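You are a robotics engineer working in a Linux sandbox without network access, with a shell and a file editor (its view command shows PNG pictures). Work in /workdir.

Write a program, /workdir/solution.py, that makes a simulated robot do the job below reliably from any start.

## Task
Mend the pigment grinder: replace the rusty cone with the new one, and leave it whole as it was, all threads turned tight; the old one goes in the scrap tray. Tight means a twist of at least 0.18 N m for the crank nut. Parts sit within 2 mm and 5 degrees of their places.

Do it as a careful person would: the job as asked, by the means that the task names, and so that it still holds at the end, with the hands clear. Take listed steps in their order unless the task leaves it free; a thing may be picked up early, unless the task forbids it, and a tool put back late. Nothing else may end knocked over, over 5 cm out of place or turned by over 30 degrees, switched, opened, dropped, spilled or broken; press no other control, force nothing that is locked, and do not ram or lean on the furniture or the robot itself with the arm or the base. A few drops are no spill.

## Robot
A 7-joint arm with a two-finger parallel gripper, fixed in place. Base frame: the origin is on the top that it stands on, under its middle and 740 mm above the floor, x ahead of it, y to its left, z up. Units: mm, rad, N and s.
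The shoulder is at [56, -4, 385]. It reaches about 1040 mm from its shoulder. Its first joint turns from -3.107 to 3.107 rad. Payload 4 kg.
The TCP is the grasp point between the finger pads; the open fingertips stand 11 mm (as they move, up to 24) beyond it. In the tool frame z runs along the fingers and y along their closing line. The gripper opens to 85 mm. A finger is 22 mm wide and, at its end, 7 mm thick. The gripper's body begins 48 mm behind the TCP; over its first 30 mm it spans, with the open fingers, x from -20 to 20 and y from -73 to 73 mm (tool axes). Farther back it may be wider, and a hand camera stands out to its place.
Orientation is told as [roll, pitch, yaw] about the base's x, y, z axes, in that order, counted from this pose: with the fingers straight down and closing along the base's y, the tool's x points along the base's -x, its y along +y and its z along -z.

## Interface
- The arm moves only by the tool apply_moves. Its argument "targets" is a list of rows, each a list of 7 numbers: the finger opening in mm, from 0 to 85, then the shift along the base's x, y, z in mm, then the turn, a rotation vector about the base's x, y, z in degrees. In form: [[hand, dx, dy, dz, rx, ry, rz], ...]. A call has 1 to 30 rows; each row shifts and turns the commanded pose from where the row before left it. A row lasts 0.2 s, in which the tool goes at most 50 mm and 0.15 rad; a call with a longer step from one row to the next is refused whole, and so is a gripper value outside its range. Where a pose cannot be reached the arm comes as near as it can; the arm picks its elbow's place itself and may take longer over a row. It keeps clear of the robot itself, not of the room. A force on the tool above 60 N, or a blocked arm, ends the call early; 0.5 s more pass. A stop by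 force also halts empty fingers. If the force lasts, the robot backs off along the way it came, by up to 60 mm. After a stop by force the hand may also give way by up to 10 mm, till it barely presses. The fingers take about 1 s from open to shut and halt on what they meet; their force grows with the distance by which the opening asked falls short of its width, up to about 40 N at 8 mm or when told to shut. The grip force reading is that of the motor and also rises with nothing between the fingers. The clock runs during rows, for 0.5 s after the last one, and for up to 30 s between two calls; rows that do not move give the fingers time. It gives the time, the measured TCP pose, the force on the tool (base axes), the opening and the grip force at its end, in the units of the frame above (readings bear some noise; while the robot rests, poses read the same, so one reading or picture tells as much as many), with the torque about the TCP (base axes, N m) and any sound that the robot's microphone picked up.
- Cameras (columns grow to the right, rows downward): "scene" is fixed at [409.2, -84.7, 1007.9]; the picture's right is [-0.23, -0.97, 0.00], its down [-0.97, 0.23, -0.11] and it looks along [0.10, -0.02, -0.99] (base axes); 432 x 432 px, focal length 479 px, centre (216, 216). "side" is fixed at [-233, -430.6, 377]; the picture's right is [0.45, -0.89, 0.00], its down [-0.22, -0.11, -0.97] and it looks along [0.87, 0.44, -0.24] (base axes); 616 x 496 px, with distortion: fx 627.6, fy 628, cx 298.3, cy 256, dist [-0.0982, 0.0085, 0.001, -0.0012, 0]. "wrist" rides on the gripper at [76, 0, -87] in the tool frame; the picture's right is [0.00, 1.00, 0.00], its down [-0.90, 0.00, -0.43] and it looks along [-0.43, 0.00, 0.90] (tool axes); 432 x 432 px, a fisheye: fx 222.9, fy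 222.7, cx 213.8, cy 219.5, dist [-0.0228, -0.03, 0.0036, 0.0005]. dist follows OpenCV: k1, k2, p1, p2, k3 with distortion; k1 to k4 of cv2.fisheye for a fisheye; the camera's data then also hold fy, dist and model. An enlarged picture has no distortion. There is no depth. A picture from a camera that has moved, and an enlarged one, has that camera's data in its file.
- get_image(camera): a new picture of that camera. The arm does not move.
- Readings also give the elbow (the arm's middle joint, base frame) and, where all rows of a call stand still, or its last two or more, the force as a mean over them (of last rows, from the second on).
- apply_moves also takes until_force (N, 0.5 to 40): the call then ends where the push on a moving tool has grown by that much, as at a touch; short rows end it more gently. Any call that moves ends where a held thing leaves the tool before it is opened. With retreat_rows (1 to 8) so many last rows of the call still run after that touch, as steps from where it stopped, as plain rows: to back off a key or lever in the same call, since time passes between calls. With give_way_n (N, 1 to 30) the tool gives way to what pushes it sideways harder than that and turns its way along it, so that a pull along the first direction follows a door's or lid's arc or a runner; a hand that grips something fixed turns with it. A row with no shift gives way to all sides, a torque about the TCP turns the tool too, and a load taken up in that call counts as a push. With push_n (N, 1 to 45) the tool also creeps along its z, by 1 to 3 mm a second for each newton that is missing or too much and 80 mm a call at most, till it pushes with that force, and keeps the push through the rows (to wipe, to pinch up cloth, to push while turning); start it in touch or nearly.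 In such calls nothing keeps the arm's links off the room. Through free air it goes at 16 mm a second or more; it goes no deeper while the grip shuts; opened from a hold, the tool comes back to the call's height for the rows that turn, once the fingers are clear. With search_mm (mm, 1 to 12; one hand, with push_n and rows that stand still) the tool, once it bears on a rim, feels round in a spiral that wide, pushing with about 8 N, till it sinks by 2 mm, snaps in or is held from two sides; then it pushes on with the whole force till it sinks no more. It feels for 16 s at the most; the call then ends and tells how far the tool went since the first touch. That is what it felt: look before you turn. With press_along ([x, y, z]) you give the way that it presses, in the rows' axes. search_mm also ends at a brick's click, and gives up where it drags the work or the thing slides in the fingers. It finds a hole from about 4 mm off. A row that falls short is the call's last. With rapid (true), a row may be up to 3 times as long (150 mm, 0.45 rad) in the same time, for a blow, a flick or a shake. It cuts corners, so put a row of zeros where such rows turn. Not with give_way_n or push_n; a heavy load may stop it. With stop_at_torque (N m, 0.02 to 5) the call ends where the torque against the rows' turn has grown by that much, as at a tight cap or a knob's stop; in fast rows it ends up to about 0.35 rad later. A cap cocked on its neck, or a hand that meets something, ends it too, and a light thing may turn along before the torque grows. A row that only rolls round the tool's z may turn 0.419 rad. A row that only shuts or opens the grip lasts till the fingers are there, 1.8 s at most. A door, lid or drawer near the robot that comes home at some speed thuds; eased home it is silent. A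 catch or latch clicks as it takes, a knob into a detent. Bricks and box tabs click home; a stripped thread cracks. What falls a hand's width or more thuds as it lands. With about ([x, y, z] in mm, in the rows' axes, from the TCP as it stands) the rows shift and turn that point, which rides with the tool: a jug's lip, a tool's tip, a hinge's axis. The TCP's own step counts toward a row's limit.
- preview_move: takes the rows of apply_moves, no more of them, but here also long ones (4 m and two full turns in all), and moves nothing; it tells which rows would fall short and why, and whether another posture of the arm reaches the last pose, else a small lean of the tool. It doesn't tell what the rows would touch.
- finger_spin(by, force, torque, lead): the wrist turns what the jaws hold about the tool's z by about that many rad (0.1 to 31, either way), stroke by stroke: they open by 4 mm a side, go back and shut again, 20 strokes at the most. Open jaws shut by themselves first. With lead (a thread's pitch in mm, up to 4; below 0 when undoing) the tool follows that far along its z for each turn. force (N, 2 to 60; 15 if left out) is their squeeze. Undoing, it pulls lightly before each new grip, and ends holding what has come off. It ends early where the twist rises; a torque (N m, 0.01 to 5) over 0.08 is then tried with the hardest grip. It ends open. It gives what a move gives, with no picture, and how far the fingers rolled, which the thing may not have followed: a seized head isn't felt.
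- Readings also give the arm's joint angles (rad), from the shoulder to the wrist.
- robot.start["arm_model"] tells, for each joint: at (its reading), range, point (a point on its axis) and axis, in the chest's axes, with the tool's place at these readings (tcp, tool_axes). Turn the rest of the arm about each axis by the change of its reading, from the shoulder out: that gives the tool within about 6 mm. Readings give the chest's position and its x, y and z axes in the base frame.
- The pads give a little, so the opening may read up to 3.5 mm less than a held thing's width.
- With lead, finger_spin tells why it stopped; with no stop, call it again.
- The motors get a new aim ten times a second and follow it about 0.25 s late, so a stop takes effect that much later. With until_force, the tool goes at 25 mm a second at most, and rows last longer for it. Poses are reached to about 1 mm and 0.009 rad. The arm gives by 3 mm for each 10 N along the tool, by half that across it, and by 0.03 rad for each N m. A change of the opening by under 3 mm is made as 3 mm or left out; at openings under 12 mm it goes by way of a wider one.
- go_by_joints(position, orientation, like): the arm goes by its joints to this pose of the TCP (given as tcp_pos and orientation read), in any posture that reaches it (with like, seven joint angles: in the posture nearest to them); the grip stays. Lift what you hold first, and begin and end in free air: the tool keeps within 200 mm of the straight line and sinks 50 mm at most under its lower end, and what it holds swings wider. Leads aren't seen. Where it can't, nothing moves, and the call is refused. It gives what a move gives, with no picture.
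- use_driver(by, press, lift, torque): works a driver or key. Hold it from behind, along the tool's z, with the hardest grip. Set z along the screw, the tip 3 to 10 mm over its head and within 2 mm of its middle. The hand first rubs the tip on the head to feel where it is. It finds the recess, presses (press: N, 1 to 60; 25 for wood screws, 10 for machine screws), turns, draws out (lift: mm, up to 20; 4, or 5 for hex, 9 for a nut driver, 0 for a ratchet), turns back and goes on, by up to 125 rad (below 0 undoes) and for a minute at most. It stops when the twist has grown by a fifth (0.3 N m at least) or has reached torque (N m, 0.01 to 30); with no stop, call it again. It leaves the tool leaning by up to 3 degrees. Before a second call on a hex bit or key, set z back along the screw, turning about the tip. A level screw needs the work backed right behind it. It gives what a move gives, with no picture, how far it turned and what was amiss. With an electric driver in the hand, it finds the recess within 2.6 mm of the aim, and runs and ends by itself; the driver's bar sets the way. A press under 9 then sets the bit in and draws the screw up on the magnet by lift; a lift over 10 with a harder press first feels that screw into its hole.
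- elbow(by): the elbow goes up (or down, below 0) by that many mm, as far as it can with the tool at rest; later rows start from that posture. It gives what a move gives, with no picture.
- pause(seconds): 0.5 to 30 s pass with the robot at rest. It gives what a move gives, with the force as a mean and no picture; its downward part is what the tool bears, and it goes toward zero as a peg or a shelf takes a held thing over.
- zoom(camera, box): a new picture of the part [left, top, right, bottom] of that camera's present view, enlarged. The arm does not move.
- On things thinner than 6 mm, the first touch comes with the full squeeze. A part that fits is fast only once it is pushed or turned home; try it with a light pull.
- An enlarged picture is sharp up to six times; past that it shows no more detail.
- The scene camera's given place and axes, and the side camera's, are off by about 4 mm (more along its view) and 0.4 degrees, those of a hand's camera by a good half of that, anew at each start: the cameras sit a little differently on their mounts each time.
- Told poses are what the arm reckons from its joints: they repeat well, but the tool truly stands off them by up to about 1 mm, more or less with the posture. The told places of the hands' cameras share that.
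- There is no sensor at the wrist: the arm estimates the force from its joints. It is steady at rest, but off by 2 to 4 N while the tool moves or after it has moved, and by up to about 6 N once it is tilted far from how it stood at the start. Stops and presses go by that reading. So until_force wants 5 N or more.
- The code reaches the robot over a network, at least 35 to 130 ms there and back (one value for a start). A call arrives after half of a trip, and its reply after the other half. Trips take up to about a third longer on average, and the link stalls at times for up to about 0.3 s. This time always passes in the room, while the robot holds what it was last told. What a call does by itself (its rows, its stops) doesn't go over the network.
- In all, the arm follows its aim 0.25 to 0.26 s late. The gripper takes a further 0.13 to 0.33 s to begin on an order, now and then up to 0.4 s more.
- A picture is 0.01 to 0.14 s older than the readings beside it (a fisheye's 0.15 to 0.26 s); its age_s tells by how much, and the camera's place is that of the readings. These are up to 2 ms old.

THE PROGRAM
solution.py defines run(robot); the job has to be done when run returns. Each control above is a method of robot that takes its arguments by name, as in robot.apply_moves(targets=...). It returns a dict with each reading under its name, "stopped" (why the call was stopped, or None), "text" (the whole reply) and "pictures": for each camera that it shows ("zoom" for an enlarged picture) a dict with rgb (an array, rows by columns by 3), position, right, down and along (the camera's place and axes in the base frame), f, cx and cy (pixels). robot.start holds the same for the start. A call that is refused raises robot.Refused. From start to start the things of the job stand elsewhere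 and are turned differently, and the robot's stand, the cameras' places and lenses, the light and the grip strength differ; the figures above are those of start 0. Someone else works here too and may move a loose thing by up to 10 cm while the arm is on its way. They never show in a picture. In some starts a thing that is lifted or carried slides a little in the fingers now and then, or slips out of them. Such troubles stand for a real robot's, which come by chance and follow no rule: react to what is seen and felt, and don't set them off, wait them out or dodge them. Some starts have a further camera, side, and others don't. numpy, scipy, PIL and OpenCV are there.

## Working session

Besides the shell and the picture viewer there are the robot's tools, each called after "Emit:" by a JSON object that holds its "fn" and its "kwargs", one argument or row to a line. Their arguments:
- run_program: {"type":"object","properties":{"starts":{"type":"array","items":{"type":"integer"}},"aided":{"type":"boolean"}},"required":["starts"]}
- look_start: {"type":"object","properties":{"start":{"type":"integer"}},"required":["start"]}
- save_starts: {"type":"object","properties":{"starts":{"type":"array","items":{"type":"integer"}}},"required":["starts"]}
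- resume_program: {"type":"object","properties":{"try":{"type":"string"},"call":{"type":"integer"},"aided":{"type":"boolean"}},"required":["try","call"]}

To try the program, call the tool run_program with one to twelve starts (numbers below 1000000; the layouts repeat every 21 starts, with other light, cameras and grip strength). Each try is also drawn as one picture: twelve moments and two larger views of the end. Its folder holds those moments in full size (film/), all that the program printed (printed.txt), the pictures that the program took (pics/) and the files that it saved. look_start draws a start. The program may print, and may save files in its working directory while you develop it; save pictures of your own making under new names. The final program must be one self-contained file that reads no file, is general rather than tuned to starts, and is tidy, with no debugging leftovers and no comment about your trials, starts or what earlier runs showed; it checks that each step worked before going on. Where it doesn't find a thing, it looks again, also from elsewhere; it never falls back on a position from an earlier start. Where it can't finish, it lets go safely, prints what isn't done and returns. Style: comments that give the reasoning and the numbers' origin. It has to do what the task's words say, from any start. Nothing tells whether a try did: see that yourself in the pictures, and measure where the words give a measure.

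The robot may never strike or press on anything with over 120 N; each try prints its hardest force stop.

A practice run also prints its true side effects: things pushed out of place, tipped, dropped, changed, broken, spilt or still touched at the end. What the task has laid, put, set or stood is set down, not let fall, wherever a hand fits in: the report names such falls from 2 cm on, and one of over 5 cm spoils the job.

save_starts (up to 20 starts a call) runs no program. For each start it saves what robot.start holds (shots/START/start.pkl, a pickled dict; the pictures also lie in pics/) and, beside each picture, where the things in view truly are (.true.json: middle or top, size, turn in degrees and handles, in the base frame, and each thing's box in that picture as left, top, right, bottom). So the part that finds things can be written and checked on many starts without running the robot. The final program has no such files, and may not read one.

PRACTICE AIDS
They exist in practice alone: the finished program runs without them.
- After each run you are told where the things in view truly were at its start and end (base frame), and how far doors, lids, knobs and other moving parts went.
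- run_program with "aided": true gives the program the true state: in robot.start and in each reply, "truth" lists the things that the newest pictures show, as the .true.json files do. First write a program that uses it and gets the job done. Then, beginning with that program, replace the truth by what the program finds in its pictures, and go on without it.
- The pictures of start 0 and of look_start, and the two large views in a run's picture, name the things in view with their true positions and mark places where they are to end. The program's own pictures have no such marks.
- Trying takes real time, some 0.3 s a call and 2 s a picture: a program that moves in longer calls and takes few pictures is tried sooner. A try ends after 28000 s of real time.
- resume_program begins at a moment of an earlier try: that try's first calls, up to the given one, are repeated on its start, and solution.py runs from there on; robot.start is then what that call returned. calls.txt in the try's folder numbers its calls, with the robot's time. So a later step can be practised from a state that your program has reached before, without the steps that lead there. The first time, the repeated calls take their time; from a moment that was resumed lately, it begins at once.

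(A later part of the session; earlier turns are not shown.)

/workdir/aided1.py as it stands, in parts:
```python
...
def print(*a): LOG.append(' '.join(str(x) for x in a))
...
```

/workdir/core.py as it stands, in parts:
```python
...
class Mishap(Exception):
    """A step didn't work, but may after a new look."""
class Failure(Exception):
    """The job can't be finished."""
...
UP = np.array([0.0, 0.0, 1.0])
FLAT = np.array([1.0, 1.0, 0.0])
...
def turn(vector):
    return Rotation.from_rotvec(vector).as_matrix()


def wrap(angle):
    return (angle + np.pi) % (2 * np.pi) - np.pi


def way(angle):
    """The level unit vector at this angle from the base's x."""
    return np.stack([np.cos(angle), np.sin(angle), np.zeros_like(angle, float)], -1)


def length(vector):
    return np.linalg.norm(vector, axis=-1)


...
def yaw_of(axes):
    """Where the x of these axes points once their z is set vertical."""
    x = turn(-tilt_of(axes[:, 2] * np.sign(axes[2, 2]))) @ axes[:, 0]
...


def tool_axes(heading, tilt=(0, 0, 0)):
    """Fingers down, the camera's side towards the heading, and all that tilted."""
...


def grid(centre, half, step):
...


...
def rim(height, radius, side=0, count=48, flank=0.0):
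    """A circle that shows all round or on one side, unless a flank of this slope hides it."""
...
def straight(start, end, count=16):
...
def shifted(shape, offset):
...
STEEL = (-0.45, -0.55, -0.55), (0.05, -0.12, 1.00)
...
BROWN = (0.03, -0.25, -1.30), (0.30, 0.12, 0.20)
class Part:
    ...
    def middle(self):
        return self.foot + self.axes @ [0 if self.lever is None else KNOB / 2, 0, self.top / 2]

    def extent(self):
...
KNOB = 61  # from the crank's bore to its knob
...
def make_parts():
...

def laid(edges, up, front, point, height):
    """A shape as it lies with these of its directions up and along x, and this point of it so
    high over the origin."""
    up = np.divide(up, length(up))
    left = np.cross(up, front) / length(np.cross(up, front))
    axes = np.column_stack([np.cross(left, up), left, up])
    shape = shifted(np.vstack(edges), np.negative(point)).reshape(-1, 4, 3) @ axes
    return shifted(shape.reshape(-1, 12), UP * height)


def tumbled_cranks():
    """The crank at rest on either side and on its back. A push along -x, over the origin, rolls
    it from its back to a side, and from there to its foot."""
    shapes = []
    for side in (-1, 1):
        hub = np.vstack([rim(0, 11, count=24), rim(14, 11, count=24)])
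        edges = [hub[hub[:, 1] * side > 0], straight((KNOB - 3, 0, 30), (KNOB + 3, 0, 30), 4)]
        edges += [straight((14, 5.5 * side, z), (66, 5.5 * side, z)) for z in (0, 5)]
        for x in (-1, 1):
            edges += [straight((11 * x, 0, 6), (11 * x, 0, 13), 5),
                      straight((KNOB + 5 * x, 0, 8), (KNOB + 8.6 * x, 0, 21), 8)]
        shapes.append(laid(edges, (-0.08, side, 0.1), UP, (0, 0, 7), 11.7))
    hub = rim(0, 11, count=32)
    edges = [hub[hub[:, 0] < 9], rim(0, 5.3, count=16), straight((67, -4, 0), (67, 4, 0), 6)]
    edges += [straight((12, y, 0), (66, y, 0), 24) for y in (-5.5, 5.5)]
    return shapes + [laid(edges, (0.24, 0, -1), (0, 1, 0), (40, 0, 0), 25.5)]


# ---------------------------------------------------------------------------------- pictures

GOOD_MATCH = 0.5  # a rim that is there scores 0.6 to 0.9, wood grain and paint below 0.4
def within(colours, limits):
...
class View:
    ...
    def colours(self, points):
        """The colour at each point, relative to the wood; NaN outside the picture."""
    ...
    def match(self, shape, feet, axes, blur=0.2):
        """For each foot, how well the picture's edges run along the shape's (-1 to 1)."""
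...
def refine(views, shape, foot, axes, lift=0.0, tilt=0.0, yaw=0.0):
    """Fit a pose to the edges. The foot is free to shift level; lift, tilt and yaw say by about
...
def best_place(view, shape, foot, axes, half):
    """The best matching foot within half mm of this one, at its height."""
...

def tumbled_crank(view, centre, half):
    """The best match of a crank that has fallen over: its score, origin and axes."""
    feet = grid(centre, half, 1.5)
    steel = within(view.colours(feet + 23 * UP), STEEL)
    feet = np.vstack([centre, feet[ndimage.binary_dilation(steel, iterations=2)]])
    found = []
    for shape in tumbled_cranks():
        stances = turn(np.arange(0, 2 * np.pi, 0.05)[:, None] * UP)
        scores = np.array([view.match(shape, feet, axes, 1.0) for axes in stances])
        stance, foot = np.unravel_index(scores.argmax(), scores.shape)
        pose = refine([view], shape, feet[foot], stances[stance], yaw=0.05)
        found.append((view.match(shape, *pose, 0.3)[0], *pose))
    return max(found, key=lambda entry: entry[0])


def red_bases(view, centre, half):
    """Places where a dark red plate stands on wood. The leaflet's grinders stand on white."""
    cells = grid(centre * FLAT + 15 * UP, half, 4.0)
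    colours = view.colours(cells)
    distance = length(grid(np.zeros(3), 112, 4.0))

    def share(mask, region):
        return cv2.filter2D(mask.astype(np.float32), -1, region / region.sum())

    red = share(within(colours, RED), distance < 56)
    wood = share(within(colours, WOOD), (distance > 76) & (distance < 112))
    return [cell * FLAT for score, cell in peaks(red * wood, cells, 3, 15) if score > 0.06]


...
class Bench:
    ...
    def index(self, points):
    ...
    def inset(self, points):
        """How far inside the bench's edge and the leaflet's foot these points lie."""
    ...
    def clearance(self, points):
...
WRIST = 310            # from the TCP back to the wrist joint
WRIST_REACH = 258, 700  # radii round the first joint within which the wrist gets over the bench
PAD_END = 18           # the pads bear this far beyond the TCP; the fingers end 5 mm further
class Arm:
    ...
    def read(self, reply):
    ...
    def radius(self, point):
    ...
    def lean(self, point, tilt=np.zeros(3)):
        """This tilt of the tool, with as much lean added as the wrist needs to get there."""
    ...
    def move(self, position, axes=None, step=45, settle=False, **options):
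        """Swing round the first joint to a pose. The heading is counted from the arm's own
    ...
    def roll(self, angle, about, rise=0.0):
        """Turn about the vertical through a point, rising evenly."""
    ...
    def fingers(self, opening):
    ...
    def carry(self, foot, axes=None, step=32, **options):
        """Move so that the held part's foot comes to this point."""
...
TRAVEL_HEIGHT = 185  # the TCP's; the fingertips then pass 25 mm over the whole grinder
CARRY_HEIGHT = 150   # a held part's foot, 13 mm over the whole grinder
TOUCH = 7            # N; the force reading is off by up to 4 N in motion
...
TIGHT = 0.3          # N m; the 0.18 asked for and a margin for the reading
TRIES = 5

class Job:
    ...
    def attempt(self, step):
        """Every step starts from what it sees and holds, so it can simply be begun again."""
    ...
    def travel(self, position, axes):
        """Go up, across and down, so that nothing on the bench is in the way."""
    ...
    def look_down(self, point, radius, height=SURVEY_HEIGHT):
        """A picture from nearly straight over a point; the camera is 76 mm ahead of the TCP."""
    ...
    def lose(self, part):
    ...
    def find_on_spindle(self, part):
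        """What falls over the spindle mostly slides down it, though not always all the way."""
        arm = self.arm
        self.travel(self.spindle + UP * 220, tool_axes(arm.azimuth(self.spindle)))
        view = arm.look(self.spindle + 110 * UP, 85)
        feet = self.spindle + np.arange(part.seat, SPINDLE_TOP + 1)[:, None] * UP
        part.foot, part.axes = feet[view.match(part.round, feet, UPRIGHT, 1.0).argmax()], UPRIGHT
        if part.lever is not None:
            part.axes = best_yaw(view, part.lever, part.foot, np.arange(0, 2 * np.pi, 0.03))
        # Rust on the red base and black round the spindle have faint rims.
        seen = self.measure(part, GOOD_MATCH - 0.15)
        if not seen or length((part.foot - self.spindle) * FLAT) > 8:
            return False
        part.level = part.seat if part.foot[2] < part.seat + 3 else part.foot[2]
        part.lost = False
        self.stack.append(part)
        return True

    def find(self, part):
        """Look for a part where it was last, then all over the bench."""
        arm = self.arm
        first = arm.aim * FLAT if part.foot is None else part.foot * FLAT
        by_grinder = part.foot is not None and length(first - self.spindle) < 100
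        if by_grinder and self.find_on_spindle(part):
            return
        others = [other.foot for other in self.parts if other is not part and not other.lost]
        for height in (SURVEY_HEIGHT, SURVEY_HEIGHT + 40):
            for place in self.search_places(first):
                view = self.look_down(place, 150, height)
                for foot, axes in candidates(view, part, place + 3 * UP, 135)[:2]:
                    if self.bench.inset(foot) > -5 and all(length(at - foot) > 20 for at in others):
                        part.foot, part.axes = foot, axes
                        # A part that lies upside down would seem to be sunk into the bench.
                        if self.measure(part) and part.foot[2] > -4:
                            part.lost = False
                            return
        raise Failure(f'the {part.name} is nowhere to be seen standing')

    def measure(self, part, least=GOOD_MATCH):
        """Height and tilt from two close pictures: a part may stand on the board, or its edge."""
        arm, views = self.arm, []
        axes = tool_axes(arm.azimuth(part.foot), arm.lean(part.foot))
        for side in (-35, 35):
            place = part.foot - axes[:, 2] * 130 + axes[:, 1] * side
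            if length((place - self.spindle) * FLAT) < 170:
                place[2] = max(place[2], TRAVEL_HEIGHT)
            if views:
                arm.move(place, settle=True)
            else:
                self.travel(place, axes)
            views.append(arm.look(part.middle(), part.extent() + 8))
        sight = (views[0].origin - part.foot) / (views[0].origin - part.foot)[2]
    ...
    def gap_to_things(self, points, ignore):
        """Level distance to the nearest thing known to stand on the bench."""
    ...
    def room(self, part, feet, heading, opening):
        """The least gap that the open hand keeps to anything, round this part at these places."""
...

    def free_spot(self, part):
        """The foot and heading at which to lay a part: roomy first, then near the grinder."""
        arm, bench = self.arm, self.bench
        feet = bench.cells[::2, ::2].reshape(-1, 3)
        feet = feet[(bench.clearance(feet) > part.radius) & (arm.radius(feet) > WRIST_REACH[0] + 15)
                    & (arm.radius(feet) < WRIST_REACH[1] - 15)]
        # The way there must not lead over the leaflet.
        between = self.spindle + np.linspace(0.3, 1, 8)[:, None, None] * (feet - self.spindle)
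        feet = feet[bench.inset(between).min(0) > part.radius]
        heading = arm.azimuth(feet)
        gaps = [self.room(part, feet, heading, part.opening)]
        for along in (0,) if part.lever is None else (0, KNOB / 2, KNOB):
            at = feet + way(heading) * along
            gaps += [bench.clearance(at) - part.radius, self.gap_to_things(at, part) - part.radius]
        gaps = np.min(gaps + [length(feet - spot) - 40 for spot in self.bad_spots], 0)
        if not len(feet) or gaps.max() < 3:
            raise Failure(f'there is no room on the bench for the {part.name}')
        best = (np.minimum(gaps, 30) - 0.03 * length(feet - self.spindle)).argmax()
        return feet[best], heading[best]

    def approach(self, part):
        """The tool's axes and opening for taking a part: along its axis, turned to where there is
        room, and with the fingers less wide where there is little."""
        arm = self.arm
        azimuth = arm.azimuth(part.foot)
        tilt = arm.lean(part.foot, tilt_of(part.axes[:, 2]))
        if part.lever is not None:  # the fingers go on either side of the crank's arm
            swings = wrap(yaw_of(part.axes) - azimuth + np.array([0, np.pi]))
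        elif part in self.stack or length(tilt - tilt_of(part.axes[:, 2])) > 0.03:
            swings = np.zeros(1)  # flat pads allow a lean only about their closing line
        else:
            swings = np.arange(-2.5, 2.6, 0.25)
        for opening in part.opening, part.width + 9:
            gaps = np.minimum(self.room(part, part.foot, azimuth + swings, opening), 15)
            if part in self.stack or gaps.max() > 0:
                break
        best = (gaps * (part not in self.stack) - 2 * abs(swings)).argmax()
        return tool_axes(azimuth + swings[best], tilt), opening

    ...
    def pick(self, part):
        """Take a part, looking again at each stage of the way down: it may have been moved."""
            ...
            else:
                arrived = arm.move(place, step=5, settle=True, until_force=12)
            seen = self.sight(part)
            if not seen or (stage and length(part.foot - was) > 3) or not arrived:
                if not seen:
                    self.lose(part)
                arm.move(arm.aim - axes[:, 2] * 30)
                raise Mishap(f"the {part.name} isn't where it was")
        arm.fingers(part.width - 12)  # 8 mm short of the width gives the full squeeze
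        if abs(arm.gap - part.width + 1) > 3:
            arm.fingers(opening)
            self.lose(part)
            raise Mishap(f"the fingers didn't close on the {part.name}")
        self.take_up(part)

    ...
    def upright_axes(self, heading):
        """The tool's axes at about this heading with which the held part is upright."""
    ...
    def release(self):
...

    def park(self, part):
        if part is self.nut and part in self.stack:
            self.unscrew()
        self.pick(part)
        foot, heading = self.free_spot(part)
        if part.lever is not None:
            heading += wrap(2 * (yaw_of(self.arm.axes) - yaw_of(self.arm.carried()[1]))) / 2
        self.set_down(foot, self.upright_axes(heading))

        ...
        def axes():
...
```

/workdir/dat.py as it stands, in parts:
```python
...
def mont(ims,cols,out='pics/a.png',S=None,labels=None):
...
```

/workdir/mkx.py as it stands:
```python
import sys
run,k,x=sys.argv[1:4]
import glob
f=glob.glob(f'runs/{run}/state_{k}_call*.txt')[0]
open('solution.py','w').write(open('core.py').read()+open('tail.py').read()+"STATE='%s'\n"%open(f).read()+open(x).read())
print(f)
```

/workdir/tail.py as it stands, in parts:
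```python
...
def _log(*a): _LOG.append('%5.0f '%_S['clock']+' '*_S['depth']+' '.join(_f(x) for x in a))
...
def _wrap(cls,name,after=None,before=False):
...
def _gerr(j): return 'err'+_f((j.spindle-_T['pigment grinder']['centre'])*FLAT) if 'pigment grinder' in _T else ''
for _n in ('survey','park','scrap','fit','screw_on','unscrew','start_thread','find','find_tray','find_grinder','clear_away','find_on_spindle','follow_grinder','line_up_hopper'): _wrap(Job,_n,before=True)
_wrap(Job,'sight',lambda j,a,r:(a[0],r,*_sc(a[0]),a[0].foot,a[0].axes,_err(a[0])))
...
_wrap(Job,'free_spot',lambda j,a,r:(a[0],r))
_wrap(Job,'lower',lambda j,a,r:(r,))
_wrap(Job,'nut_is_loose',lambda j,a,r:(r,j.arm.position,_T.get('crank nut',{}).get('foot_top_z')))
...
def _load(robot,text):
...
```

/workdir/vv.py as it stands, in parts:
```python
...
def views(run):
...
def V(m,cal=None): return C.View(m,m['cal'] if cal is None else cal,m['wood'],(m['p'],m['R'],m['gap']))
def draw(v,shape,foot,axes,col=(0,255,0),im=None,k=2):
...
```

View /workdir/pics/q9.png

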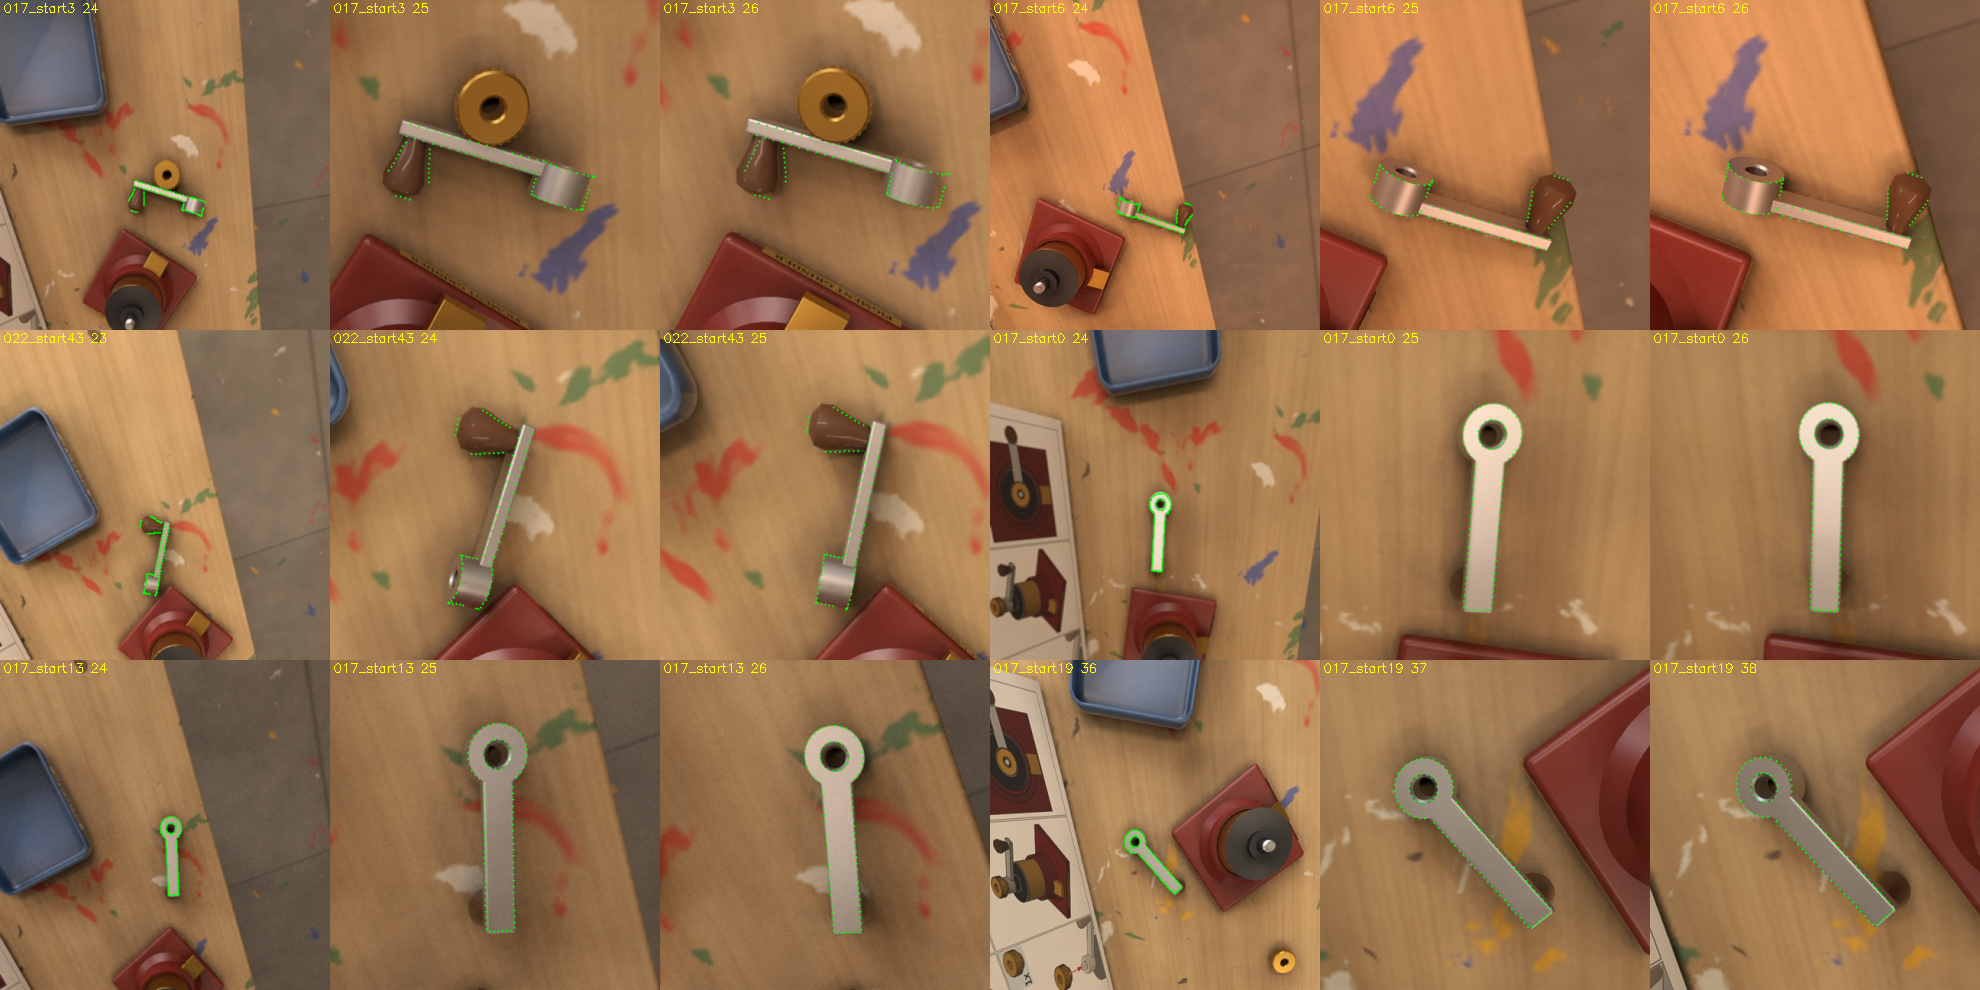

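```bash
cd /workdir; python - <<'E'
s=open('core.py').read()
def R(a,b):
    global s
    assert s.count(a)==1,(s.count(a),a)
    s=s.replace(a,b)
R("straight((KNOB + 5 * x, 0, 8), (KNOB + 8.6 * x, 0, 21), 8)]","straight((KNOB + 4.2 * x, 0, 8), (KNOB + 8.2 * x, 0, 21), 8)]")
old=s[s.index("def tumbled_crank(view, centre, half):"):s.index("def red_bases(view, centre, half):")]
R(old,'''def tumbled_crank(view, feet):
    """Origin and axes of a crank that has fallen over at one of these places, or None."""
    stances = turn(np.arange(0, 2 * np.pi, 0.08)[:, None] * UP)
    found = []
    for shape in tumbled_cranks():
        scores = np.array([view.match(shape, feet, axes, 1.4) for axes in stances])
        stance, foot = np.unravel_index(scores.argmax(), scores.shape)
        foot = best_place(view, shape, feet[foot], stances[stance], 3)
        pose = refine([view], shape, foot, stances[stance], yaw=0.05)
        found.append((view.match(shape, *pose, 0.3)[0], pose))
    score, pose = max(found, key=lambda entry: entry[0])
    return pose if score > GOOD_MATCH else None


''')
R("""                            part.lost = False
                            return
        raise Failure(f'the {part.name} is nowhere to be seen standing')
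""",'''                            part.lost = False
                            return
                if part is self.crank:
                    self.seek_tumbled_crank(view, place)
        raise Failure(f'the {part.name} is nowhere to be seen standing')

    def seek_tumbled_crank(self, view, place):
        """Round parts mostly land on their feet, but the crank's weight is all on one side."""
        feet = grid(place, 135, 2.5)
        steel = ndimage.binary_dilation(within(view.colours(feet + 23 * UP), STEEL))
        feet = feet[steel & (self.bench.inset(feet) > 0)]
        pose = tumbled_crank(view, feet) if len(feet) else None
        if pose is not None:
            view = self.look_down(pose[0] + 12 * UP, 85, TRAVEL_HEIGHT)
            pose = tumbled_crank(view, grid(pose[0], 10, 1.0).reshape(-1, 3))
        if pose is not None:
            self.crank.foot = pose[0]
            self.roll_over(*pose)
            raise Mishap('the crank has fallen over')

    def roll_over(self, origin, axes):
        """Tip the crank with the shut fingers. The face that they bear on rises as it tips, so
        they rise too, a little faster; on a level way they would only slide it along."""
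        arm, front = self.arm, axes[:, 0]
        azimuth = arm.azimuth(origin)
        swings = wrap(yaw_of(axes) - azimuth + np.arange(4) * np.pi / 2)
        gaps = np.minimum(self.room(self.crank, origin + 20 * front, azimuth + swings, 0), 15)
        best = (gaps - 2 * abs(swings)).argmax()
        tool = tool_axes(azimuth + swings[best], arm.lean(origin))
        # The face is 7 mm from the origin; the shut tips measure 22 by 14 mm, 24 from the TCP.
        start = origin + front * (7 + (11, 7)[best % 2] + 3) + UP * 11 - tool[:, 2] * 24
        arm.opening = 0
        self.travel(start + 30 * UP, tool)
        if arm.move(start, step=5, until_force=12):
            arm.move(start + 22 * (0.7 * UP - front), step=2, until_force=12)
        arm.move(arm.aim + 30 * UP)
''')
open('core.py','w').write(s)
t=open('tail.py').read()
t=t.replace("'follow_grinder','line_up_hopper')","'follow_grinder','line_up_hopper','seek_tumbled_crank','roll_over')")
open('tail.py','w').write(t)
E
cat > x_drop.py <<'E'
def _run(robot):
    j=_load(robot,STATE); a=j.arm; c=j.crank; out=[]
    rng=np.random.default_rng(int(abs(j.spindle[0]*977+j.spindle[1]*31))+SEED)
    if SLIPPED: j.lose(c); c.foot=a.position*FLAT; a.held=None
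    def tt(): t=_T['grinder crank']; return 't%d/d%d'%(t['tilt'],length((np.array(t['centre'])-j.spindle)*FLAT))
    ro=Job.roll_over
    def ro2(self,*p): out.append('roll(%s)'%tt()); ro(self,*p)
    Job.roll_over=ro2
    try:
        for rep in range(N):
            j.attempt(lambda: j.pick(c)); out.append('picked;')
            foot,heading=j.free_spot(c)
            feet=j.bench.cells[::4,::4].reshape(-1,3); feet=feet[(j.bench.inset(feet)>75)&(j.bench.clearance(feet)>30)&(j.gap_to_things(feet,c)>25)&(a.radius(feet)<690)&(a.radius(feet)>280)]
            foot=feet[rng.integers(len(feet))]; d=way(a.azimuth(foot)+rng.choice([0,np.pi])+rng.uniform(-.5,.5)); ax=j.upright_axes(a.azimuth(foot)+rng.uniform(-2,2))
            a.carry(foot+UP*CARRY_HEIGHT,ax); a.move(a.aim,turn(a.aim_axes[:,0]*rng.uniform(-1,1)*TILT)@a.aim_axes)
            a.held=None; a.fingers(c.opening); c.lost=True; c.foot=foot; a.move(a.aim,ax)
            j.look_down(foot,200); out.append('drop '+tt()); _log('DROP',_T['grinder crank'])
            if _T['grinder crank']['centre'][2]<0: break
        j.attempt(lambda: j.pick(c)); out.append('picked;')
    except Failure as e: out.append('FAIL %s %s'%(e,tt()))
    print(' '.join(out))
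SEED=0; N=5; TILT=0.7; SLIPPED=True
E
ls runs/022_start43/state*; sed -n 115,126p runs/022_start43/calls.txt; python mkx.py 022_start43 2 x_drop.py; python -c "import solution"
```

```text
runs/022_start43/state_0_call0.txt
runs/022_start43/state_1_call34.txt
runs/022_start43/state_2_call106.txt
runs/022_start43/state_3_call183.txt
115 196.7 s apply_moves
116 196.8 s zoom
117 198.6 s apply_moves
118 198.7 s zoom
119 200.9 s apply_moves
120 201.7 s apply_moves
121 203.9 s apply_moves
122 205.4 s apply_moves
123 206.8 s apply_moves
124 206.8 s zoom
125 215.2 s apply_moves
126 216.9 s apply_moves
runs/022_start43/state_2_call106.txt
```

Emit:
{"fn": "resume_program", "kwargs": {
  "try": "022_start43",
  "call": 121,
  "aided": true
}}

```text
start 43: the program ran to its end; ended at 538 s after 117 calls; force stops 0; side effects: none; picture: runs/028_start43/film.png
truly, at the start (base frame, mm): pigment grinder middle [459.0, -146.0, 65.0], turned 31.0 degrees; new cone middle [226.0, -43.0, 25.0], turned 154.0 degrees; grinder hopper middle [459.0, -146.0, 68.0], turned 31.0 degrees; hopper cover middle [459.0, -146.0, 95.0], turned 31.0 degrees; grinder crank middle [484.0, -131.0, 121.0], turned 31.0 degrees; crank nut middle [459.0, -146.0, 128.0], turned 31.0 degrees; scrap top [666.0, -54.0, 4.0], turned 8.0 degrees; letter r block middle [150.0, -182.0, 12.0], turned -14.0 degrees
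truly, at the end (base frame, mm): pigment grinder middle [460.0, -146.0, 65.0], turned 31.0 degrees; new cone middle [226.0, -43.0, 25.0], turned 154.0 degrees; grinder hopper middle [460.0, -146.0, 68.0], turned 31.0 degrees; hopper cover middle [459.0, -146.0, 95.0], turned 31.0 degrees; grinder crank middle [567.0, -165.0, 11.0], turned -42.0 degrees; crank nut middle [339.0, -38.0, 9.0], turned 58.0 degrees; scrap top [666.0, -54.0, 4.0], turned 8.0 degrees; spares board middle [185.0, -34.0, 9.0], turned 13.0 degrees; letter r block middle [150.0, -182.0, 12.0], turned -14.0 degrees; grinder leaflet middle [423.0, 132.0, 133.0], turned 0.0 degrees; white flat box right side middle [347.0, -85.0, -168.0], turned to 0.0 degrees (shut 90.0, open 0.0); white flat box right back ear middle [449.0, -84.0, -168.0], turned to 0.0 degrees (shut 90.0, open 0.0)
truly, parts that move: white flat box right back ear turns from 90 (shut) to 0 (open) degrees: 0 at the start, 0 to 0 on the way, 0 at the end; white flat box right lid wing turns from 90 (shut) to 0 (open) degrees: 0 at the start, 0 to 0 on the way, 0 at the end; white flat box right side turns from 90 (shut) to 0 (open) degrees: 0 at the start, 0 to 0 on the way, 0 at the end; watercolour tin lid turns from 0 (shut) to 112 (open) degrees: 112 at the start, 112 to 112 on the way, 112 at the end
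roll(t84/d107) roll(t84/d109) roll(t84/d109) roll(t84/d109) roll(t84/d109) FAIL the crank has fallen over t84/d109
mishaps: [' MOVED grinder crank (567.00 -151.00 11.00) -30.00 -> (569.0', ' Mishap the crank has fallen over', ' MOVED grinder crank (568.00 -154.00 11.00) -32.00 -> (570.0', ' Mishap the crank has fallen over', ' MOVED grinder crank (569.00 -158.00 11.00) -36.00 -> (568.0', ' Mishap the crank has fallen over']
```

```bash
cd /workdir; sed -n 1,32p runs/028_start43/log.txt | cut -c1-230; python - <<'E'
from vv import *
M=views('028_start43'); S=[m for m in M if m['tag'].startswith('seek')]
mont([m['rgb'] for m in S],5,'pics/a.png',S=380)
E
```

```text
  204 > find crank
  219  measure crank False v2 0.25 [540.9 -140.8 9.9] R(0.0,0.0,y-28.8) err[-1.0 -5.9 13.9] ttilt 84 tyaw -31.0
  219  > seek_tumbled_crank v0 [585.1 -175.1 0.0]
  231   > roll_over [538.2 -142.1 0.0] R(0.0,0.0,y59.9)
  239    .c13 6 until_f=12 (547.50 -127.50 34.70) F (-0.80 0.90 0.10) tz 0.39 gap 0.00 
  242    !! MOVED grinder crank (567.00 -151.00 11.00) -30.00 -> (569.00 -153.00 11.00) -34.00 84
  242    .c14 14 until_f=12 (534.80 -146.60 50.30) F (-0.10 0.20 0.60) tz 0.07 gap 0.00 
  243   !! Mishap the crank has fallen over
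  243 > find crank
  243  > find_on_spindle crank
  250   measure crank False v6 0.33 [452.3 -149.5 113.0] R(-15.6,33.7,y170.1) err[-92.4 -12.9 117.0] ttilt 84 tyaw -34.0
  255  > seek_tumbled_crank v7 [538.2 -142.1 0.0]
  274   > roll_over [540.0 -143.9 0.0] R(0.0,0.0,y55.8)
  281    .c32 6 until_f=12 (549.70 -129.50 34.50) F (-1.10 -0.90 1.30) tz 0.34 gap 0.00 
  284    !! MOVED grinder crank (568.00 -154.00 11.00) -32.00 -> (570.00 -156.00 10.00) -37.00 90
  284    .c33 14 until_f=12 (536.70 -148.00 50.30) F (-0.40 0.20 0.20) tz 0.29 gap 0.00 
  285   !! Mishap the crank has fallen over
  285 > find crank
  285  > find_on_spindle crank
  292   measure crank False v11 0.10 [466.0 -146.3 111.4] R(0.0,0.0,y168.7) err[-79.9 -7.3 115.4] ttilt 84 tyaw -38.0
  297  > seek_tumbled_crank v12 [540.0 -143.9 0.0]
  315   > roll_over [541.4 -145.2 0.0] R(0.0,0.0,y51.4)
  322    .c51 6 until_f=12 (551.10 -132.20 34.40) F (-0.70 -0.50 1.30) tz 0.26 gap 0.00 
  326    !! MOVED grinder crank (569.00 -158.00 11.00) -36.00 -> (568.00 -162.00 11.00) -44.00 84
  326    .c52 14 until_f=12 (536.80 -149.10 50.00) F (-0.60 0.00 0.00) tz 0.05 gap 0.00 
  326   !! Mishap the crank has fallen over
  326 > find crank
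  326  > find_on_spindle crank
  333   measure crank False v16 0.14 [457.4 -150.1 100.4] R(-17.8,18.8,y169.1) err[-89.5 -8.4 104.4] ttilt 84 tyaw -44.0
  338  > seek_tumbled_crank v17 [541.4 -145.2 0.0]
  358   > roll_over [542.1 -149.1 0.0] R(0.0,0.0,y46.7)
  366    !! MOVED grinder crank (568.00 -162.00 11.00) -44.00 -> (567.00 -165.00 11.00) -42.00 84
```

View /workdir/pics/a.png

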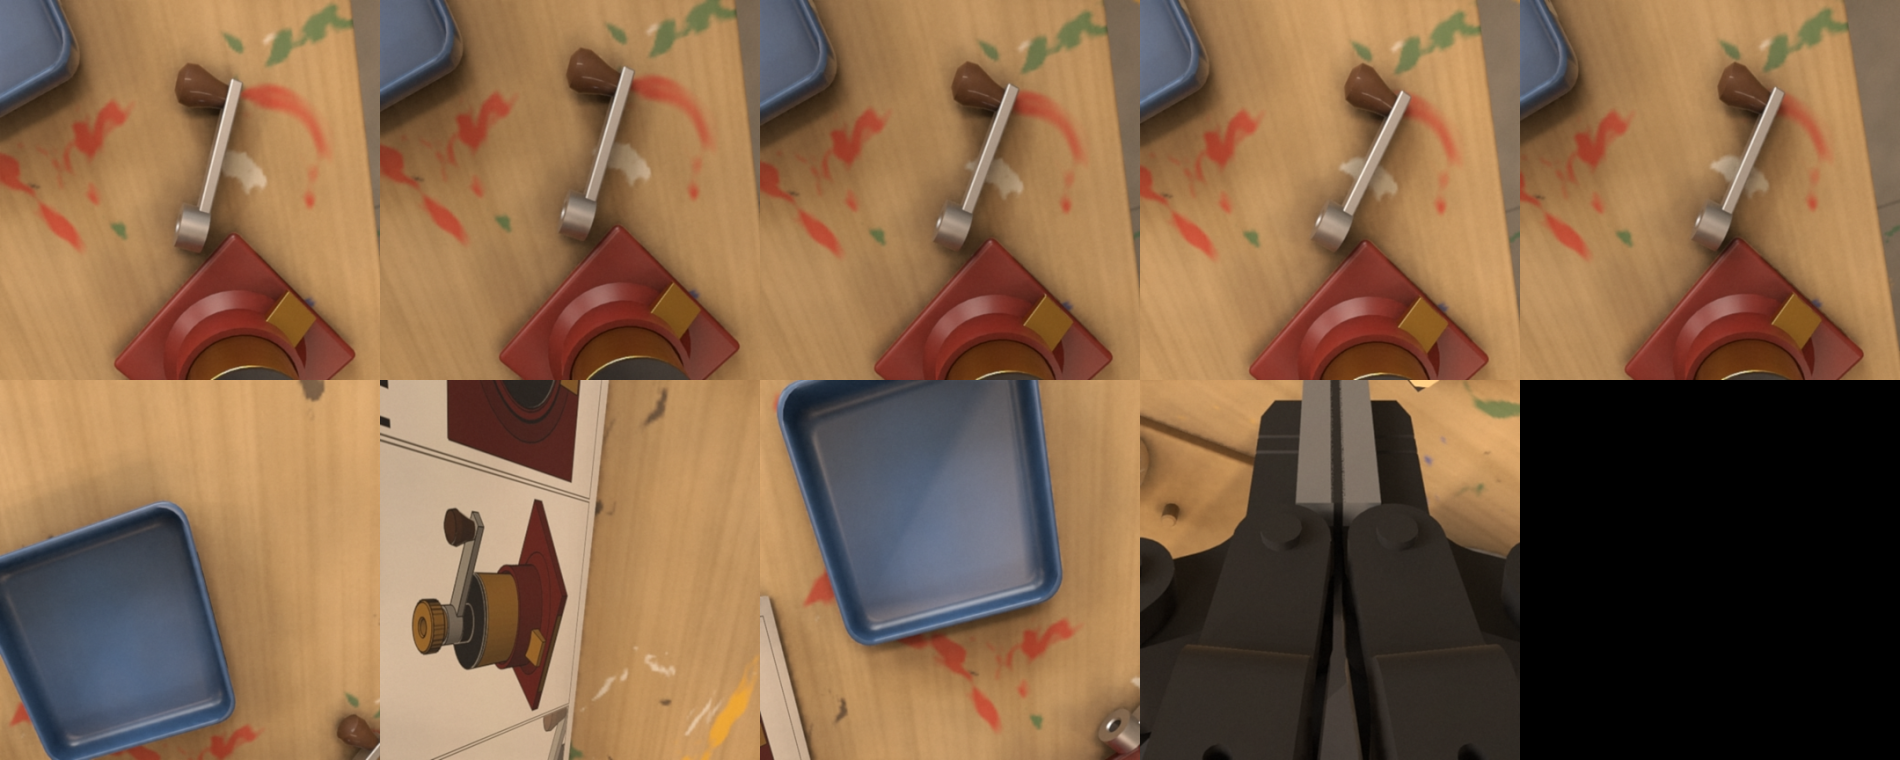

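```bash
cd /workdir; python - <<'E'
s=open('core.py').read()
def R(a,b):
    global s
    assert s.count(a)==1,(s.count(a),a)
    s=s.replace(a,b)
def cut(a,b): return s[s.index(a):s.index(b)]
R("""        return self.foot + self.axes @ [0 if self.lever is None else KNOB / 2, 0, self.top / 2]
""","""        level = (self.shape[:, :3].min(0) + self.shape[:, :3].max(0)) / 2 * FLAT
        return self.foot + self.axes @ (level + UP * self.top / 2)
""")
R(cut("def laid(edges, up, front, point, height):","# ---------------------------------------------------------------------------------- pictures"),
'''class FallenCrank(Part):
    """The crank in another pose of rest, as a part with axes of its own.

    The edges are in the crank's axes, in which up points up and front along the hand's heading.
    It is gripped at grip, which lies so high over the bench. Turned by roll, and let go with its
    foot lifted by lift, it falls on into the next pose.
    """

    def __init__(self, ends, arm, up, front, grip, height, width, colour, roll, lift):
        up = np.divide(up, length(up))
        left = np.cross(up, front) / length(np.cross(up, front))
        axes = np.column_stack([np.cross(left, up), left, up])

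        def laid(edges):
            rows = shifted(np.vstack(edges), np.negative(grip)).reshape(-1, 4, 3) @ axes
            return shifted(rows.reshape(-1, 12), UP * height)

        super().__init__('crank', [laid(ends)], colour, (height, 3), 30, 11, height - 1, width, 0,
                         laid(arm))
        self.roll, self.lift = roll * axes[0], lift  # about the crank's arm


def fallen_cranks():
    """On a side, its weight is 30 degrees from tipping it upright; on its back, 10 from a side."""
    poses = []
    for side in (-1, 1):
        hub = np.vstack([rim(0, 11, count=24), rim(14, 11, count=24)])
        ends = [hub[hub[:, 1] * side > 0], straight((KNOB - 3, 0, 30), (KNOB + 3, 0, 30), 4)]
        for x in (-1, 1):
            ends += [straight((11 * x, 0, 6), (11 * x, 0, 13), 5),
                     straight((KNOB + 4.2 * x, 0, 8), (KNOB + 8.2 * x, 0, 21), 8)]
        arm = [straight((14, 5.5 * side, z), (66, 5.5 * side, z)) for z in (0, 5)]
        poses.append(FallenCrank(ends, arm, (-0.08, side, 0.1), UP, (KNOB, 0, 22), 8.6, 17, BROWN,
                                 -0.8 * side, 17))
    hub = rim(0, 11, count=32)
    ends = [hub[hub[:, 0] < 9], rim(0, 5.3, count=16), straight((67, -4, 0), (67, 4, 0), 6)]
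    arm = [straight((12, y, 0), (66, y, 0), 24) for y in (-5.5, 5.5)]
    return poses + [FallenCrank(ends, arm, (0.24, 0, -1), (1, 0, 0), (32, 0, 2.5), 21, 11, STEEL,
                                0.45, 2)]


''')
R(cut("def tumbled_crank(view, feet):","def red_bases(view, centre, half):"),
'''def fallen_crank(view, feet):
    """The crank, if it lies on a side or on its back at one of these places."""
    stances = turn(np.arange(0, 2 * np.pi, 0.08)[:, None] * UP)
    best, least = None, GOOD_MATCH
    for part in fallen_cranks():
        near = feet[within(view.colours(feet[:, None] + part.face[::6]), part.colour).any(1)]
        if len(near):
            scores = np.array([view.match(part.shape, near, axes, 1.4) for axes in stances])
            stance, foot = np.unravel_index(scores.argmax(), scores.shape)
            foot = best_place(view, part.shape, near[foot], stances[stance], 3)
            part.foot, part.axes = refine([view], part.shape, foot, stances[stance], yaw=0.05)
            score = view.match(part.shape, part.foot, part.axes, 0.3)[0]
            if score > least:
                best, least, part.lost = part, score, False
    return best


''')
R("self.seek_tumbled_crank(view, place)","self.seek_fallen_crank(view, place)")
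R(cut("    def seek_tumbled_crank(self, view, place):","    def measure(self, part, least=GOOD_MATCH):"),
'''    def seek_fallen_crank(self, view, place):
        """Round parts mostly land on their feet, but the crank's weight is all on one side."""
        feet = grid(place, 135, 2.5).reshape(-1, 3)
        fallen = fallen_crank(view, feet[self.bench.inset(feet) > -10])
        if fallen:
            view = self.look_down(fallen.middle(), 70, TRAVEL_HEIGHT)
            fallen = fallen_crank(view, grid(fallen.foot, 10, 1.0).reshape(-1, 3))
        if fallen:
            self.crank.foot = fallen.foot
            self.roll_over(fallen)
            raise Mishap('the crank had fallen over')

''')
R(cut("    def free_spot(self, part):","        heading = arm.azimuth(feet)\n"),
'''    def places_for(self, part):
        """Feet on bare bench that the arm can bring this part to."""
        arm, bench = self.arm, self.bench
        feet = bench.cells[::2, ::2].reshape(-1, 3)
        feet = feet[(bench.clearance(feet) > part.radius) & (arm.radius(feet) > WRIST_REACH[0] + 15)
                    & (arm.radius(feet) < WRIST_REACH[1] - 15)]
        # The way there must not lead over the leaflet.
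        between = self.spindle + np.linspace(0.3, 1, 8)[:, None, None] * (feet - self.spindle)
        feet = feet[bench.inset(between).min(0) > part.radius]
        if not len(feet):
            raise Failure(f'there is no room on the bench for the {part.name}')
        return feet

    def free_spot(self, part):
        """The foot and heading at which to lay a part: roomy first, then near the grinder."""
        arm, bench, feet = self.arm, self.bench, self.places_for(part)
''')
R("if not len(feet) or gaps.max() < 3:","if gaps.max() < 3:")
R("""    def approach(self, part):
""",'''    def rolling_spot(self, part):
        """The foot and heading at which the hand has most room to lean over with a fallen crank."""
        arm, bench, feet = self.arm, self.bench, self.places_for(part)
        headings, room = np.arange(0, 2 * np.pi, 0.2), []
        for heading in headings:
            held = tool_axes(heading) @ arm.grasp[1]
            axes = turn(held @ part.roll) @ tool_axes(heading)
            # The crank and the camera come near the bench; the rest of the hand stays higher.
            low = [*part.shape[::8, :3] @ held.T, axes @ (arm.camera[0] - UP * PAD_END)]
            low = feet + np.array(low)[:, None]
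            high = feet - np.array([0, 100, 200, WRIST + PAD_END])[:, None, None] * axes[:, 2]
            gaps = [*bench.clearance(low) - 20, *self.gap_to_things(low, part) - 20,
                    *bench.inset(high) - 7, *length((high[:3] - self.spindle) * FLAT) - 96,
                    arm.radius(high[3]) - WRIST_REACH[0], WRIST_REACH[1] - arm.radius(high[3]),
                    100 * (1.9 - abs(wrap(heading - arm.azimuth(feet))))]  # the last joint's range
            room.append(np.min(gaps, 0))
        if np.max(room) < 0:
            raise Failure('there is no room on the bench to stand the crank up')
        heading, foot = np.unravel_index(np.argmax(room), np.shape(room))
        return feet[foot], headings[heading]

    def approach(self, part):
''')
R("arm.fingers(part.width - 12)  # 8 mm short","arm.fingers(max(part.width - 12, 0))  # 8 mm short")
R("""    def park(self, part):
""",'''    def roll_over(self, part):
        """Take the fallen crank to free bench, turn it past its balance and let it settle."""
        arm = self.arm
        self.pick(part)
        foot, heading = self.rolling_spot(part)
        self.crank.foot = foot
        level = self.upright_axes(heading)
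        arm.carry(foot + UP * CARRY_HEIGHT, level)
        arm.carry(foot + 45 * UP)
        arm.carry(foot + 45 * UP, turn(level @ arm.grasp[1] @ part.roll) @ level)
        arm.carry(foot + UP * part.lift, step=4, until_force=TOUCH)
        self.release()
        arm.move(arm.aim + 50 * UP, level)

    def park(self, part):
''')
R("TRIES = 5","TRIES = 6")
open('core.py','w').write(s)
t=open('tail.py').read()
t=t.replace("'seek_tumbled_crank'","'seek_fallen_crank'").replace("_wrap(Job,'lower'","_wrap(Job,'rolling_spot',lambda j,a,r:(r,np.degrees(wrap(r[1]-j.arm.azimuth(r[0]))),'x.k',(j.arm.grasp[1][0,0]),a[0].roll))\n_wrap(Job,'lower'")
open('tail.py','w').write(t)
E
cat > q9.py <<'E'
from vv import *
import time,json,glob
P=C.make_parts(); cr=P[4]
for p in C.fallen_cranks(): 
    p.foot=np.zeros(3); print(p.roll.round(2),p.middle().round(1),p.shape[:,:3].min(0).round(1),p.shape[:,:3].max(0).round(1),'k after roll',(C.turn(p.roll)@[1,0,0]).round(2))
ims=[];labs=[]
def test(name,v,pt,half,step):
    t=time.process_time(); p=C.fallen_crank(v,C.grid(pt*C.FLAT,half,step).reshape(-1,3)); dt=time.process_time()-t
    if p is None: print(name,'none'); return
    print(name,'%.2f'%v.match(p.shape,p.foot,p.axes,0.3)[0],p.roll.round(1),p.foot.round(1),round(np.degrees(C.yaw_of(p.axes))),'%.1fs'%dt)
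    ims.append(draw(v,p.shape,p.foot,p.axes,k=1)); labs.append(name); return p
for run,ks in (('017_start3',(24,25)),('017_start6',(24,25)),('022_start43',(23,24)),('017_start0',(24,25)),('017_start13',(24,25)),('017_start19',(36,37))):
    M=views(run)
    p=test(f'{run} wide',V(M[ks[0]]),M[ks[0]]['point'],135,2.5)
    if p: test(f'{run} close',V(M[ks[1]]),p.foot,10,1.)
mont(ims,6,'pics/q9.png',S=300,labels=labs)
E
python q9.py; python smoke.py
```

```text
[ 0.01 -0.8  -0.06] [-7.7 31.8 15. ] [-23.5  -8.2   6.9] [ 8.  71.8 23.6] k after roll [ 0.7  -0.06  0.71]
[-0.01 -0.8   0.06] [ -7.7 -31.8  15. ] [-23.5 -71.8   6.9] [ 8.   8.2 23.6] k after roll [0.7  0.06 0.71]
[0.44 0.   0.11] [-4.4  0.  15. ] [-42.3 -10.9  13.4] [33.5 10.9 31.6] k after roll [0.99 0.1  0.02]
017_start3 wide 0.73 [ 0.  -0.8 -0.1] [560.9 -62.5   0. ] 154 16.3s
017_start3 close 0.73 [ 0.  -0.8 -0.1] [560.2 -62.1   0. ] 154 2.2s
017_start6 wide 0.67 [ 0.  -0.8 -0.1] [419.  156.6   0. ] 10 12.9s
017_start6 close 0.74 [ 0.  -0.8 -0.1] [418.5 156.9   0. ] 10 2.1s
022_start43 wide 0.64 [ 0.  -0.8 -0.1] [ 598.6 -159.9    0. ] 59 12.6s
022_start43 close 0.67 [ 0.  -0.8 -0.1] [ 598.4 -159.5    0. ] 60 1.8s
017_start0 wide 0.97 [0.4 0.  0.1] [552.  -11.7   0. ] 175 16.2s
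017_start0 close 0.95 [0.4 0.  0.1] [551.2 -12.1   0. ] 175 1.5s
017_start13 wide 0.97 [0.4 0.  0.1] [289.6 629.5   0. ] -108 16.7s
017_start13 close 0.89 [0.4 0.  0.1] [288.9 630.    0. ] -108 1.8s
017_start19 wide 0.96 [0.4 0.  0.1] [143.  481.4   0. ] -55 27.2s
017_start19 close 0.79 [0.4 0.  0.1] [142.3 481.2   0. ] -56 2.1s
rusty cone 54 46 [433. 414.   0.]
new cone 32 46 [433. 414.   0.]
hopper 54 80 [445. 396.   0.]
cover 54 46 [445. 396.   0.]
crank 90 46 [445. 384.   0.]
nut 57 37 [433. 414.   0.]
```

```bash
cd /workdir; sed -i 's/def ro2(self,\*p): out.append(.roll(%s).%tt()); ro(self,\*p)/def ro2(self,*p): out.append("roll(%s)"%tt()); ro(self,*p)/' x_drop.py; python mkx.py 022_start43 2 x_drop.py; python -c "import solution"
```

```text
runs/022_start43/state_2_call106.txt
```

Emit:
{"fn": "resume_program", "kwargs": {
  "try": "022_start43",
  "call": 121,
  "aided": true
}}

```text
start 43: the program ran to its end; ended at 436 s after 88 calls; force stops 0; side effects: none; picture: runs/029_start43/film.png
truly, at the start (base frame, mm): pigment grinder middle [459.0, -146.0, 65.0], turned 31.0 degrees; new cone middle [226.0, -43.0, 25.0], turned 154.0 degrees; grinder hopper middle [459.0, -146.0, 68.0], turned 31.0 degrees; hopper cover middle [459.0, -146.0, 95.0], turned 31.0 degrees; grinder crank middle [484.0, -131.0, 121.0], turned 31.0 degrees; crank nut middle [459.0, -146.0, 128.0], turned 31.0 degrees; scrap top [666.0, -54.0, 4.0], turned 8.0 degrees; letter r block middle [150.0, -182.0, 12.0], turned -14.0 degrees
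truly, at the end (base frame, mm): pigment grinder middle [460.0, -146.0, 65.0], turned 31.0 degrees; new cone middle [226.0, -43.0, 25.0], turned 154.0 degrees; grinder hopper middle [460.0, -146.0, 68.0], turned 31.0 degrees; hopper cover middle [459.0, -146.0, 95.0], turned 31.0 degrees; grinder crank middle [577.0, -118.0, 11.0], turned -46.0 degrees; crank nut middle [339.0, -38.0, 9.0], turned 58.0 degrees; scrap top [666.0, -54.0, 4.0], turned 8.0 degrees; scrap tray middle [666.0, -54.0, 13.0], turned 8.0 degrees; white flat box right lid wing middle [550.0, -74.0, -168.0], turned to 0.0 degrees (shut 90.0, open 0.0); white flat box right back ear middle [449.0, -84.0, -168.0], turned to 0.0 degrees (shut 90.0, open 0.0); grinder leaflet middle [423.0, 132.0, 133.0], turned 0.0 degrees; goods board middle [790.0, 10.0, -166.0], turned 0.0 degrees; white flat box right side middle [347.0, -85.0, -168.0], turned to 0.0 degrees (shut 90.0, open 0.0); watercolour tin lid middle [520.0, -29.0, -275.0], turned to 112.0 degrees (shut 0.0, open 112.0); thumb nut middle [719.0, -107.0, -314.0], turned 0.0 degrees; watercolour tin middle [520.0, -100.0, -323.0], turned 0.0 degrees
truly, parts that move: white flat box right lid wing turns from 90 (shut) to 0 (open) degrees: 0 at the start, 0 to 0 on the way, 0 at the end; white flat box right back ear turns from 90 (shut) to 0 (open) degrees: 0 at the start, 0 to 0 on the way, 0 at the end; white flat box right side turns from 90 (shut) to 0 (open) degrees: 0 at the start, 0 to 0 on the way, 0 at the end; watercolour tin lid turns from 0 (shut) to 112 (open) degrees: 112 at the start, 112 to 112 on the way, 112 at the end
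roll(t84/d120) roll(t84/d120) roll(t84/d120) roll(t84/d120) roll(t84/d120) roll(t84/d120) FAIL the crank isn't where it was t84/d120
mishaps: [' MOVED grinder crank (614.00 -185.00 164.00) -19.00 -> (584.', ' MOVED grinder crank (584.00 -108.00 11.00) -52.00 -> (577.0', " Mishap the crank isn't where it was", " Mishap the crank isn't where it was", " Mishap the crank isn't where it was", " Mishap the crank isn't where it was"]
```

```bash
cd /workdir; sed -n 1,28p runs/029_start43/log.txt | cut -c1-230; python - <<'E'
from vv import *
M=views('029_start43')
mont([m['rgb'] for m in M[:12]],6,'pics/a.png',S=320,labels=[m['tag'] for m in M[:12]])
E
```

```text
  204 > find crank
  205  !! MOVED grinder crank (614.00 -185.00 164.00) -19.00 -> (584.00 -108.00 11.00) -52.00 106
  205  .c1 4  (584.80 -175.20 341.10) F (-1.10 0.30 1.10) tz 0.15 gap 52.40 heard: thud
  207  !! MOVED grinder crank (584.00 -108.00 11.00) -52.00 -> (577.00 -118.00 11.00) -46.00 84
  218  measure crank False v2 0.28 [552.1 -102.0 5.5] R(0.0,0.0,y-42.1) err[-4.6 -5.1 9.5] ttilt 84 tyaw -46.0
  218  > seek_fallen_crank v0 [585.0 -175.3 0.0]
  232   > roll_over crank
  238    sight crank True v4 0.50 [604.7 -135.5 0.0] R(0.0,0.0,y43.3) err[48.1 -38.5 4.0] ttilt 84 tyaw -46.0
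  241    .c14 8 until_f=12 (604.90 -135.00 59.20) F (-0.70 -0.90 0.90) tz 0.36 gap 41.70 
  241    sight crank True v5 0.53 [604.3 -137.4 0.0] R(0.0,0.0,y42.4) err[47.7 -40.5 4.0] ttilt 84 tyaw -46.0
  244    .c16 9 until_f=12 (604.10 -137.90 26.10) F (-0.90 -0.10 1.70) tz 0.18 gap 41.70 
  244    sight crank False v6 0.29 [604.3 -137.4 0.0] R(0.0,0.0,y42.4) err[47.7 -40.5 4.0] ttilt 84 tyaw -46.0
  245    !! Mishap the crank isn't where it was
  245 > find crank
  251  > seek_fallen_crank v7 [605.0 -135.8 0.0]
  271   > roll_over crank
  277    sight crank True v9 0.50 [604.5 -135.7 0.0] R(0.0,0.0,y43.3) err[47.9 -38.8 4.0] ttilt 84 tyaw -46.0
  279    .c28 8 until_f=12 (603.70 -136.10 59.20) F (-1.00 -0.60 1.00) tz 0.25 gap 41.70 
  279    sight crank True v10 0.46 [603.8 -137.2 0.0] R(0.0,0.0,y38.8) err[47.1 -40.3 4.0] ttilt 84 tyaw -46.0
  282    .c30 9 until_f=12 (603.70 -137.20 25.50) F (-1.00 -0.50 1.40) tz 0.30 gap 41.70 
  282    sight crank True v11 0.37 [607.2 -140.5 0.0] R(0.0,0.0,y38.2) err[50.5 -43.6 4.0] ttilt 84 tyaw -46.0
  283    !! Mishap the crank isn't where it was
  283 > find crank
  288  > seek_fallen_crank v12 [605.1 -136.0 0.0]
  308   > roll_over crank
  314    sight crank True v14 0.50 [604.6 -135.6 0.0] R(0.0,0.0,y43.3) err[48.0 -38.7 4.0] ttilt 84 tyaw -46.0
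  317    .c42 8 until_f=12 (604.50 -135.20 58.90) F (0.80 -0.50 1.40) tz 0.30 gap 41.70 
  317    sight crank True v15 0.36 [603.3 -136.7 0.0] R(0.0,0.0,y38.2) err[46.7 -39.8 4.0] ttilt 84 tyaw -46.0
```

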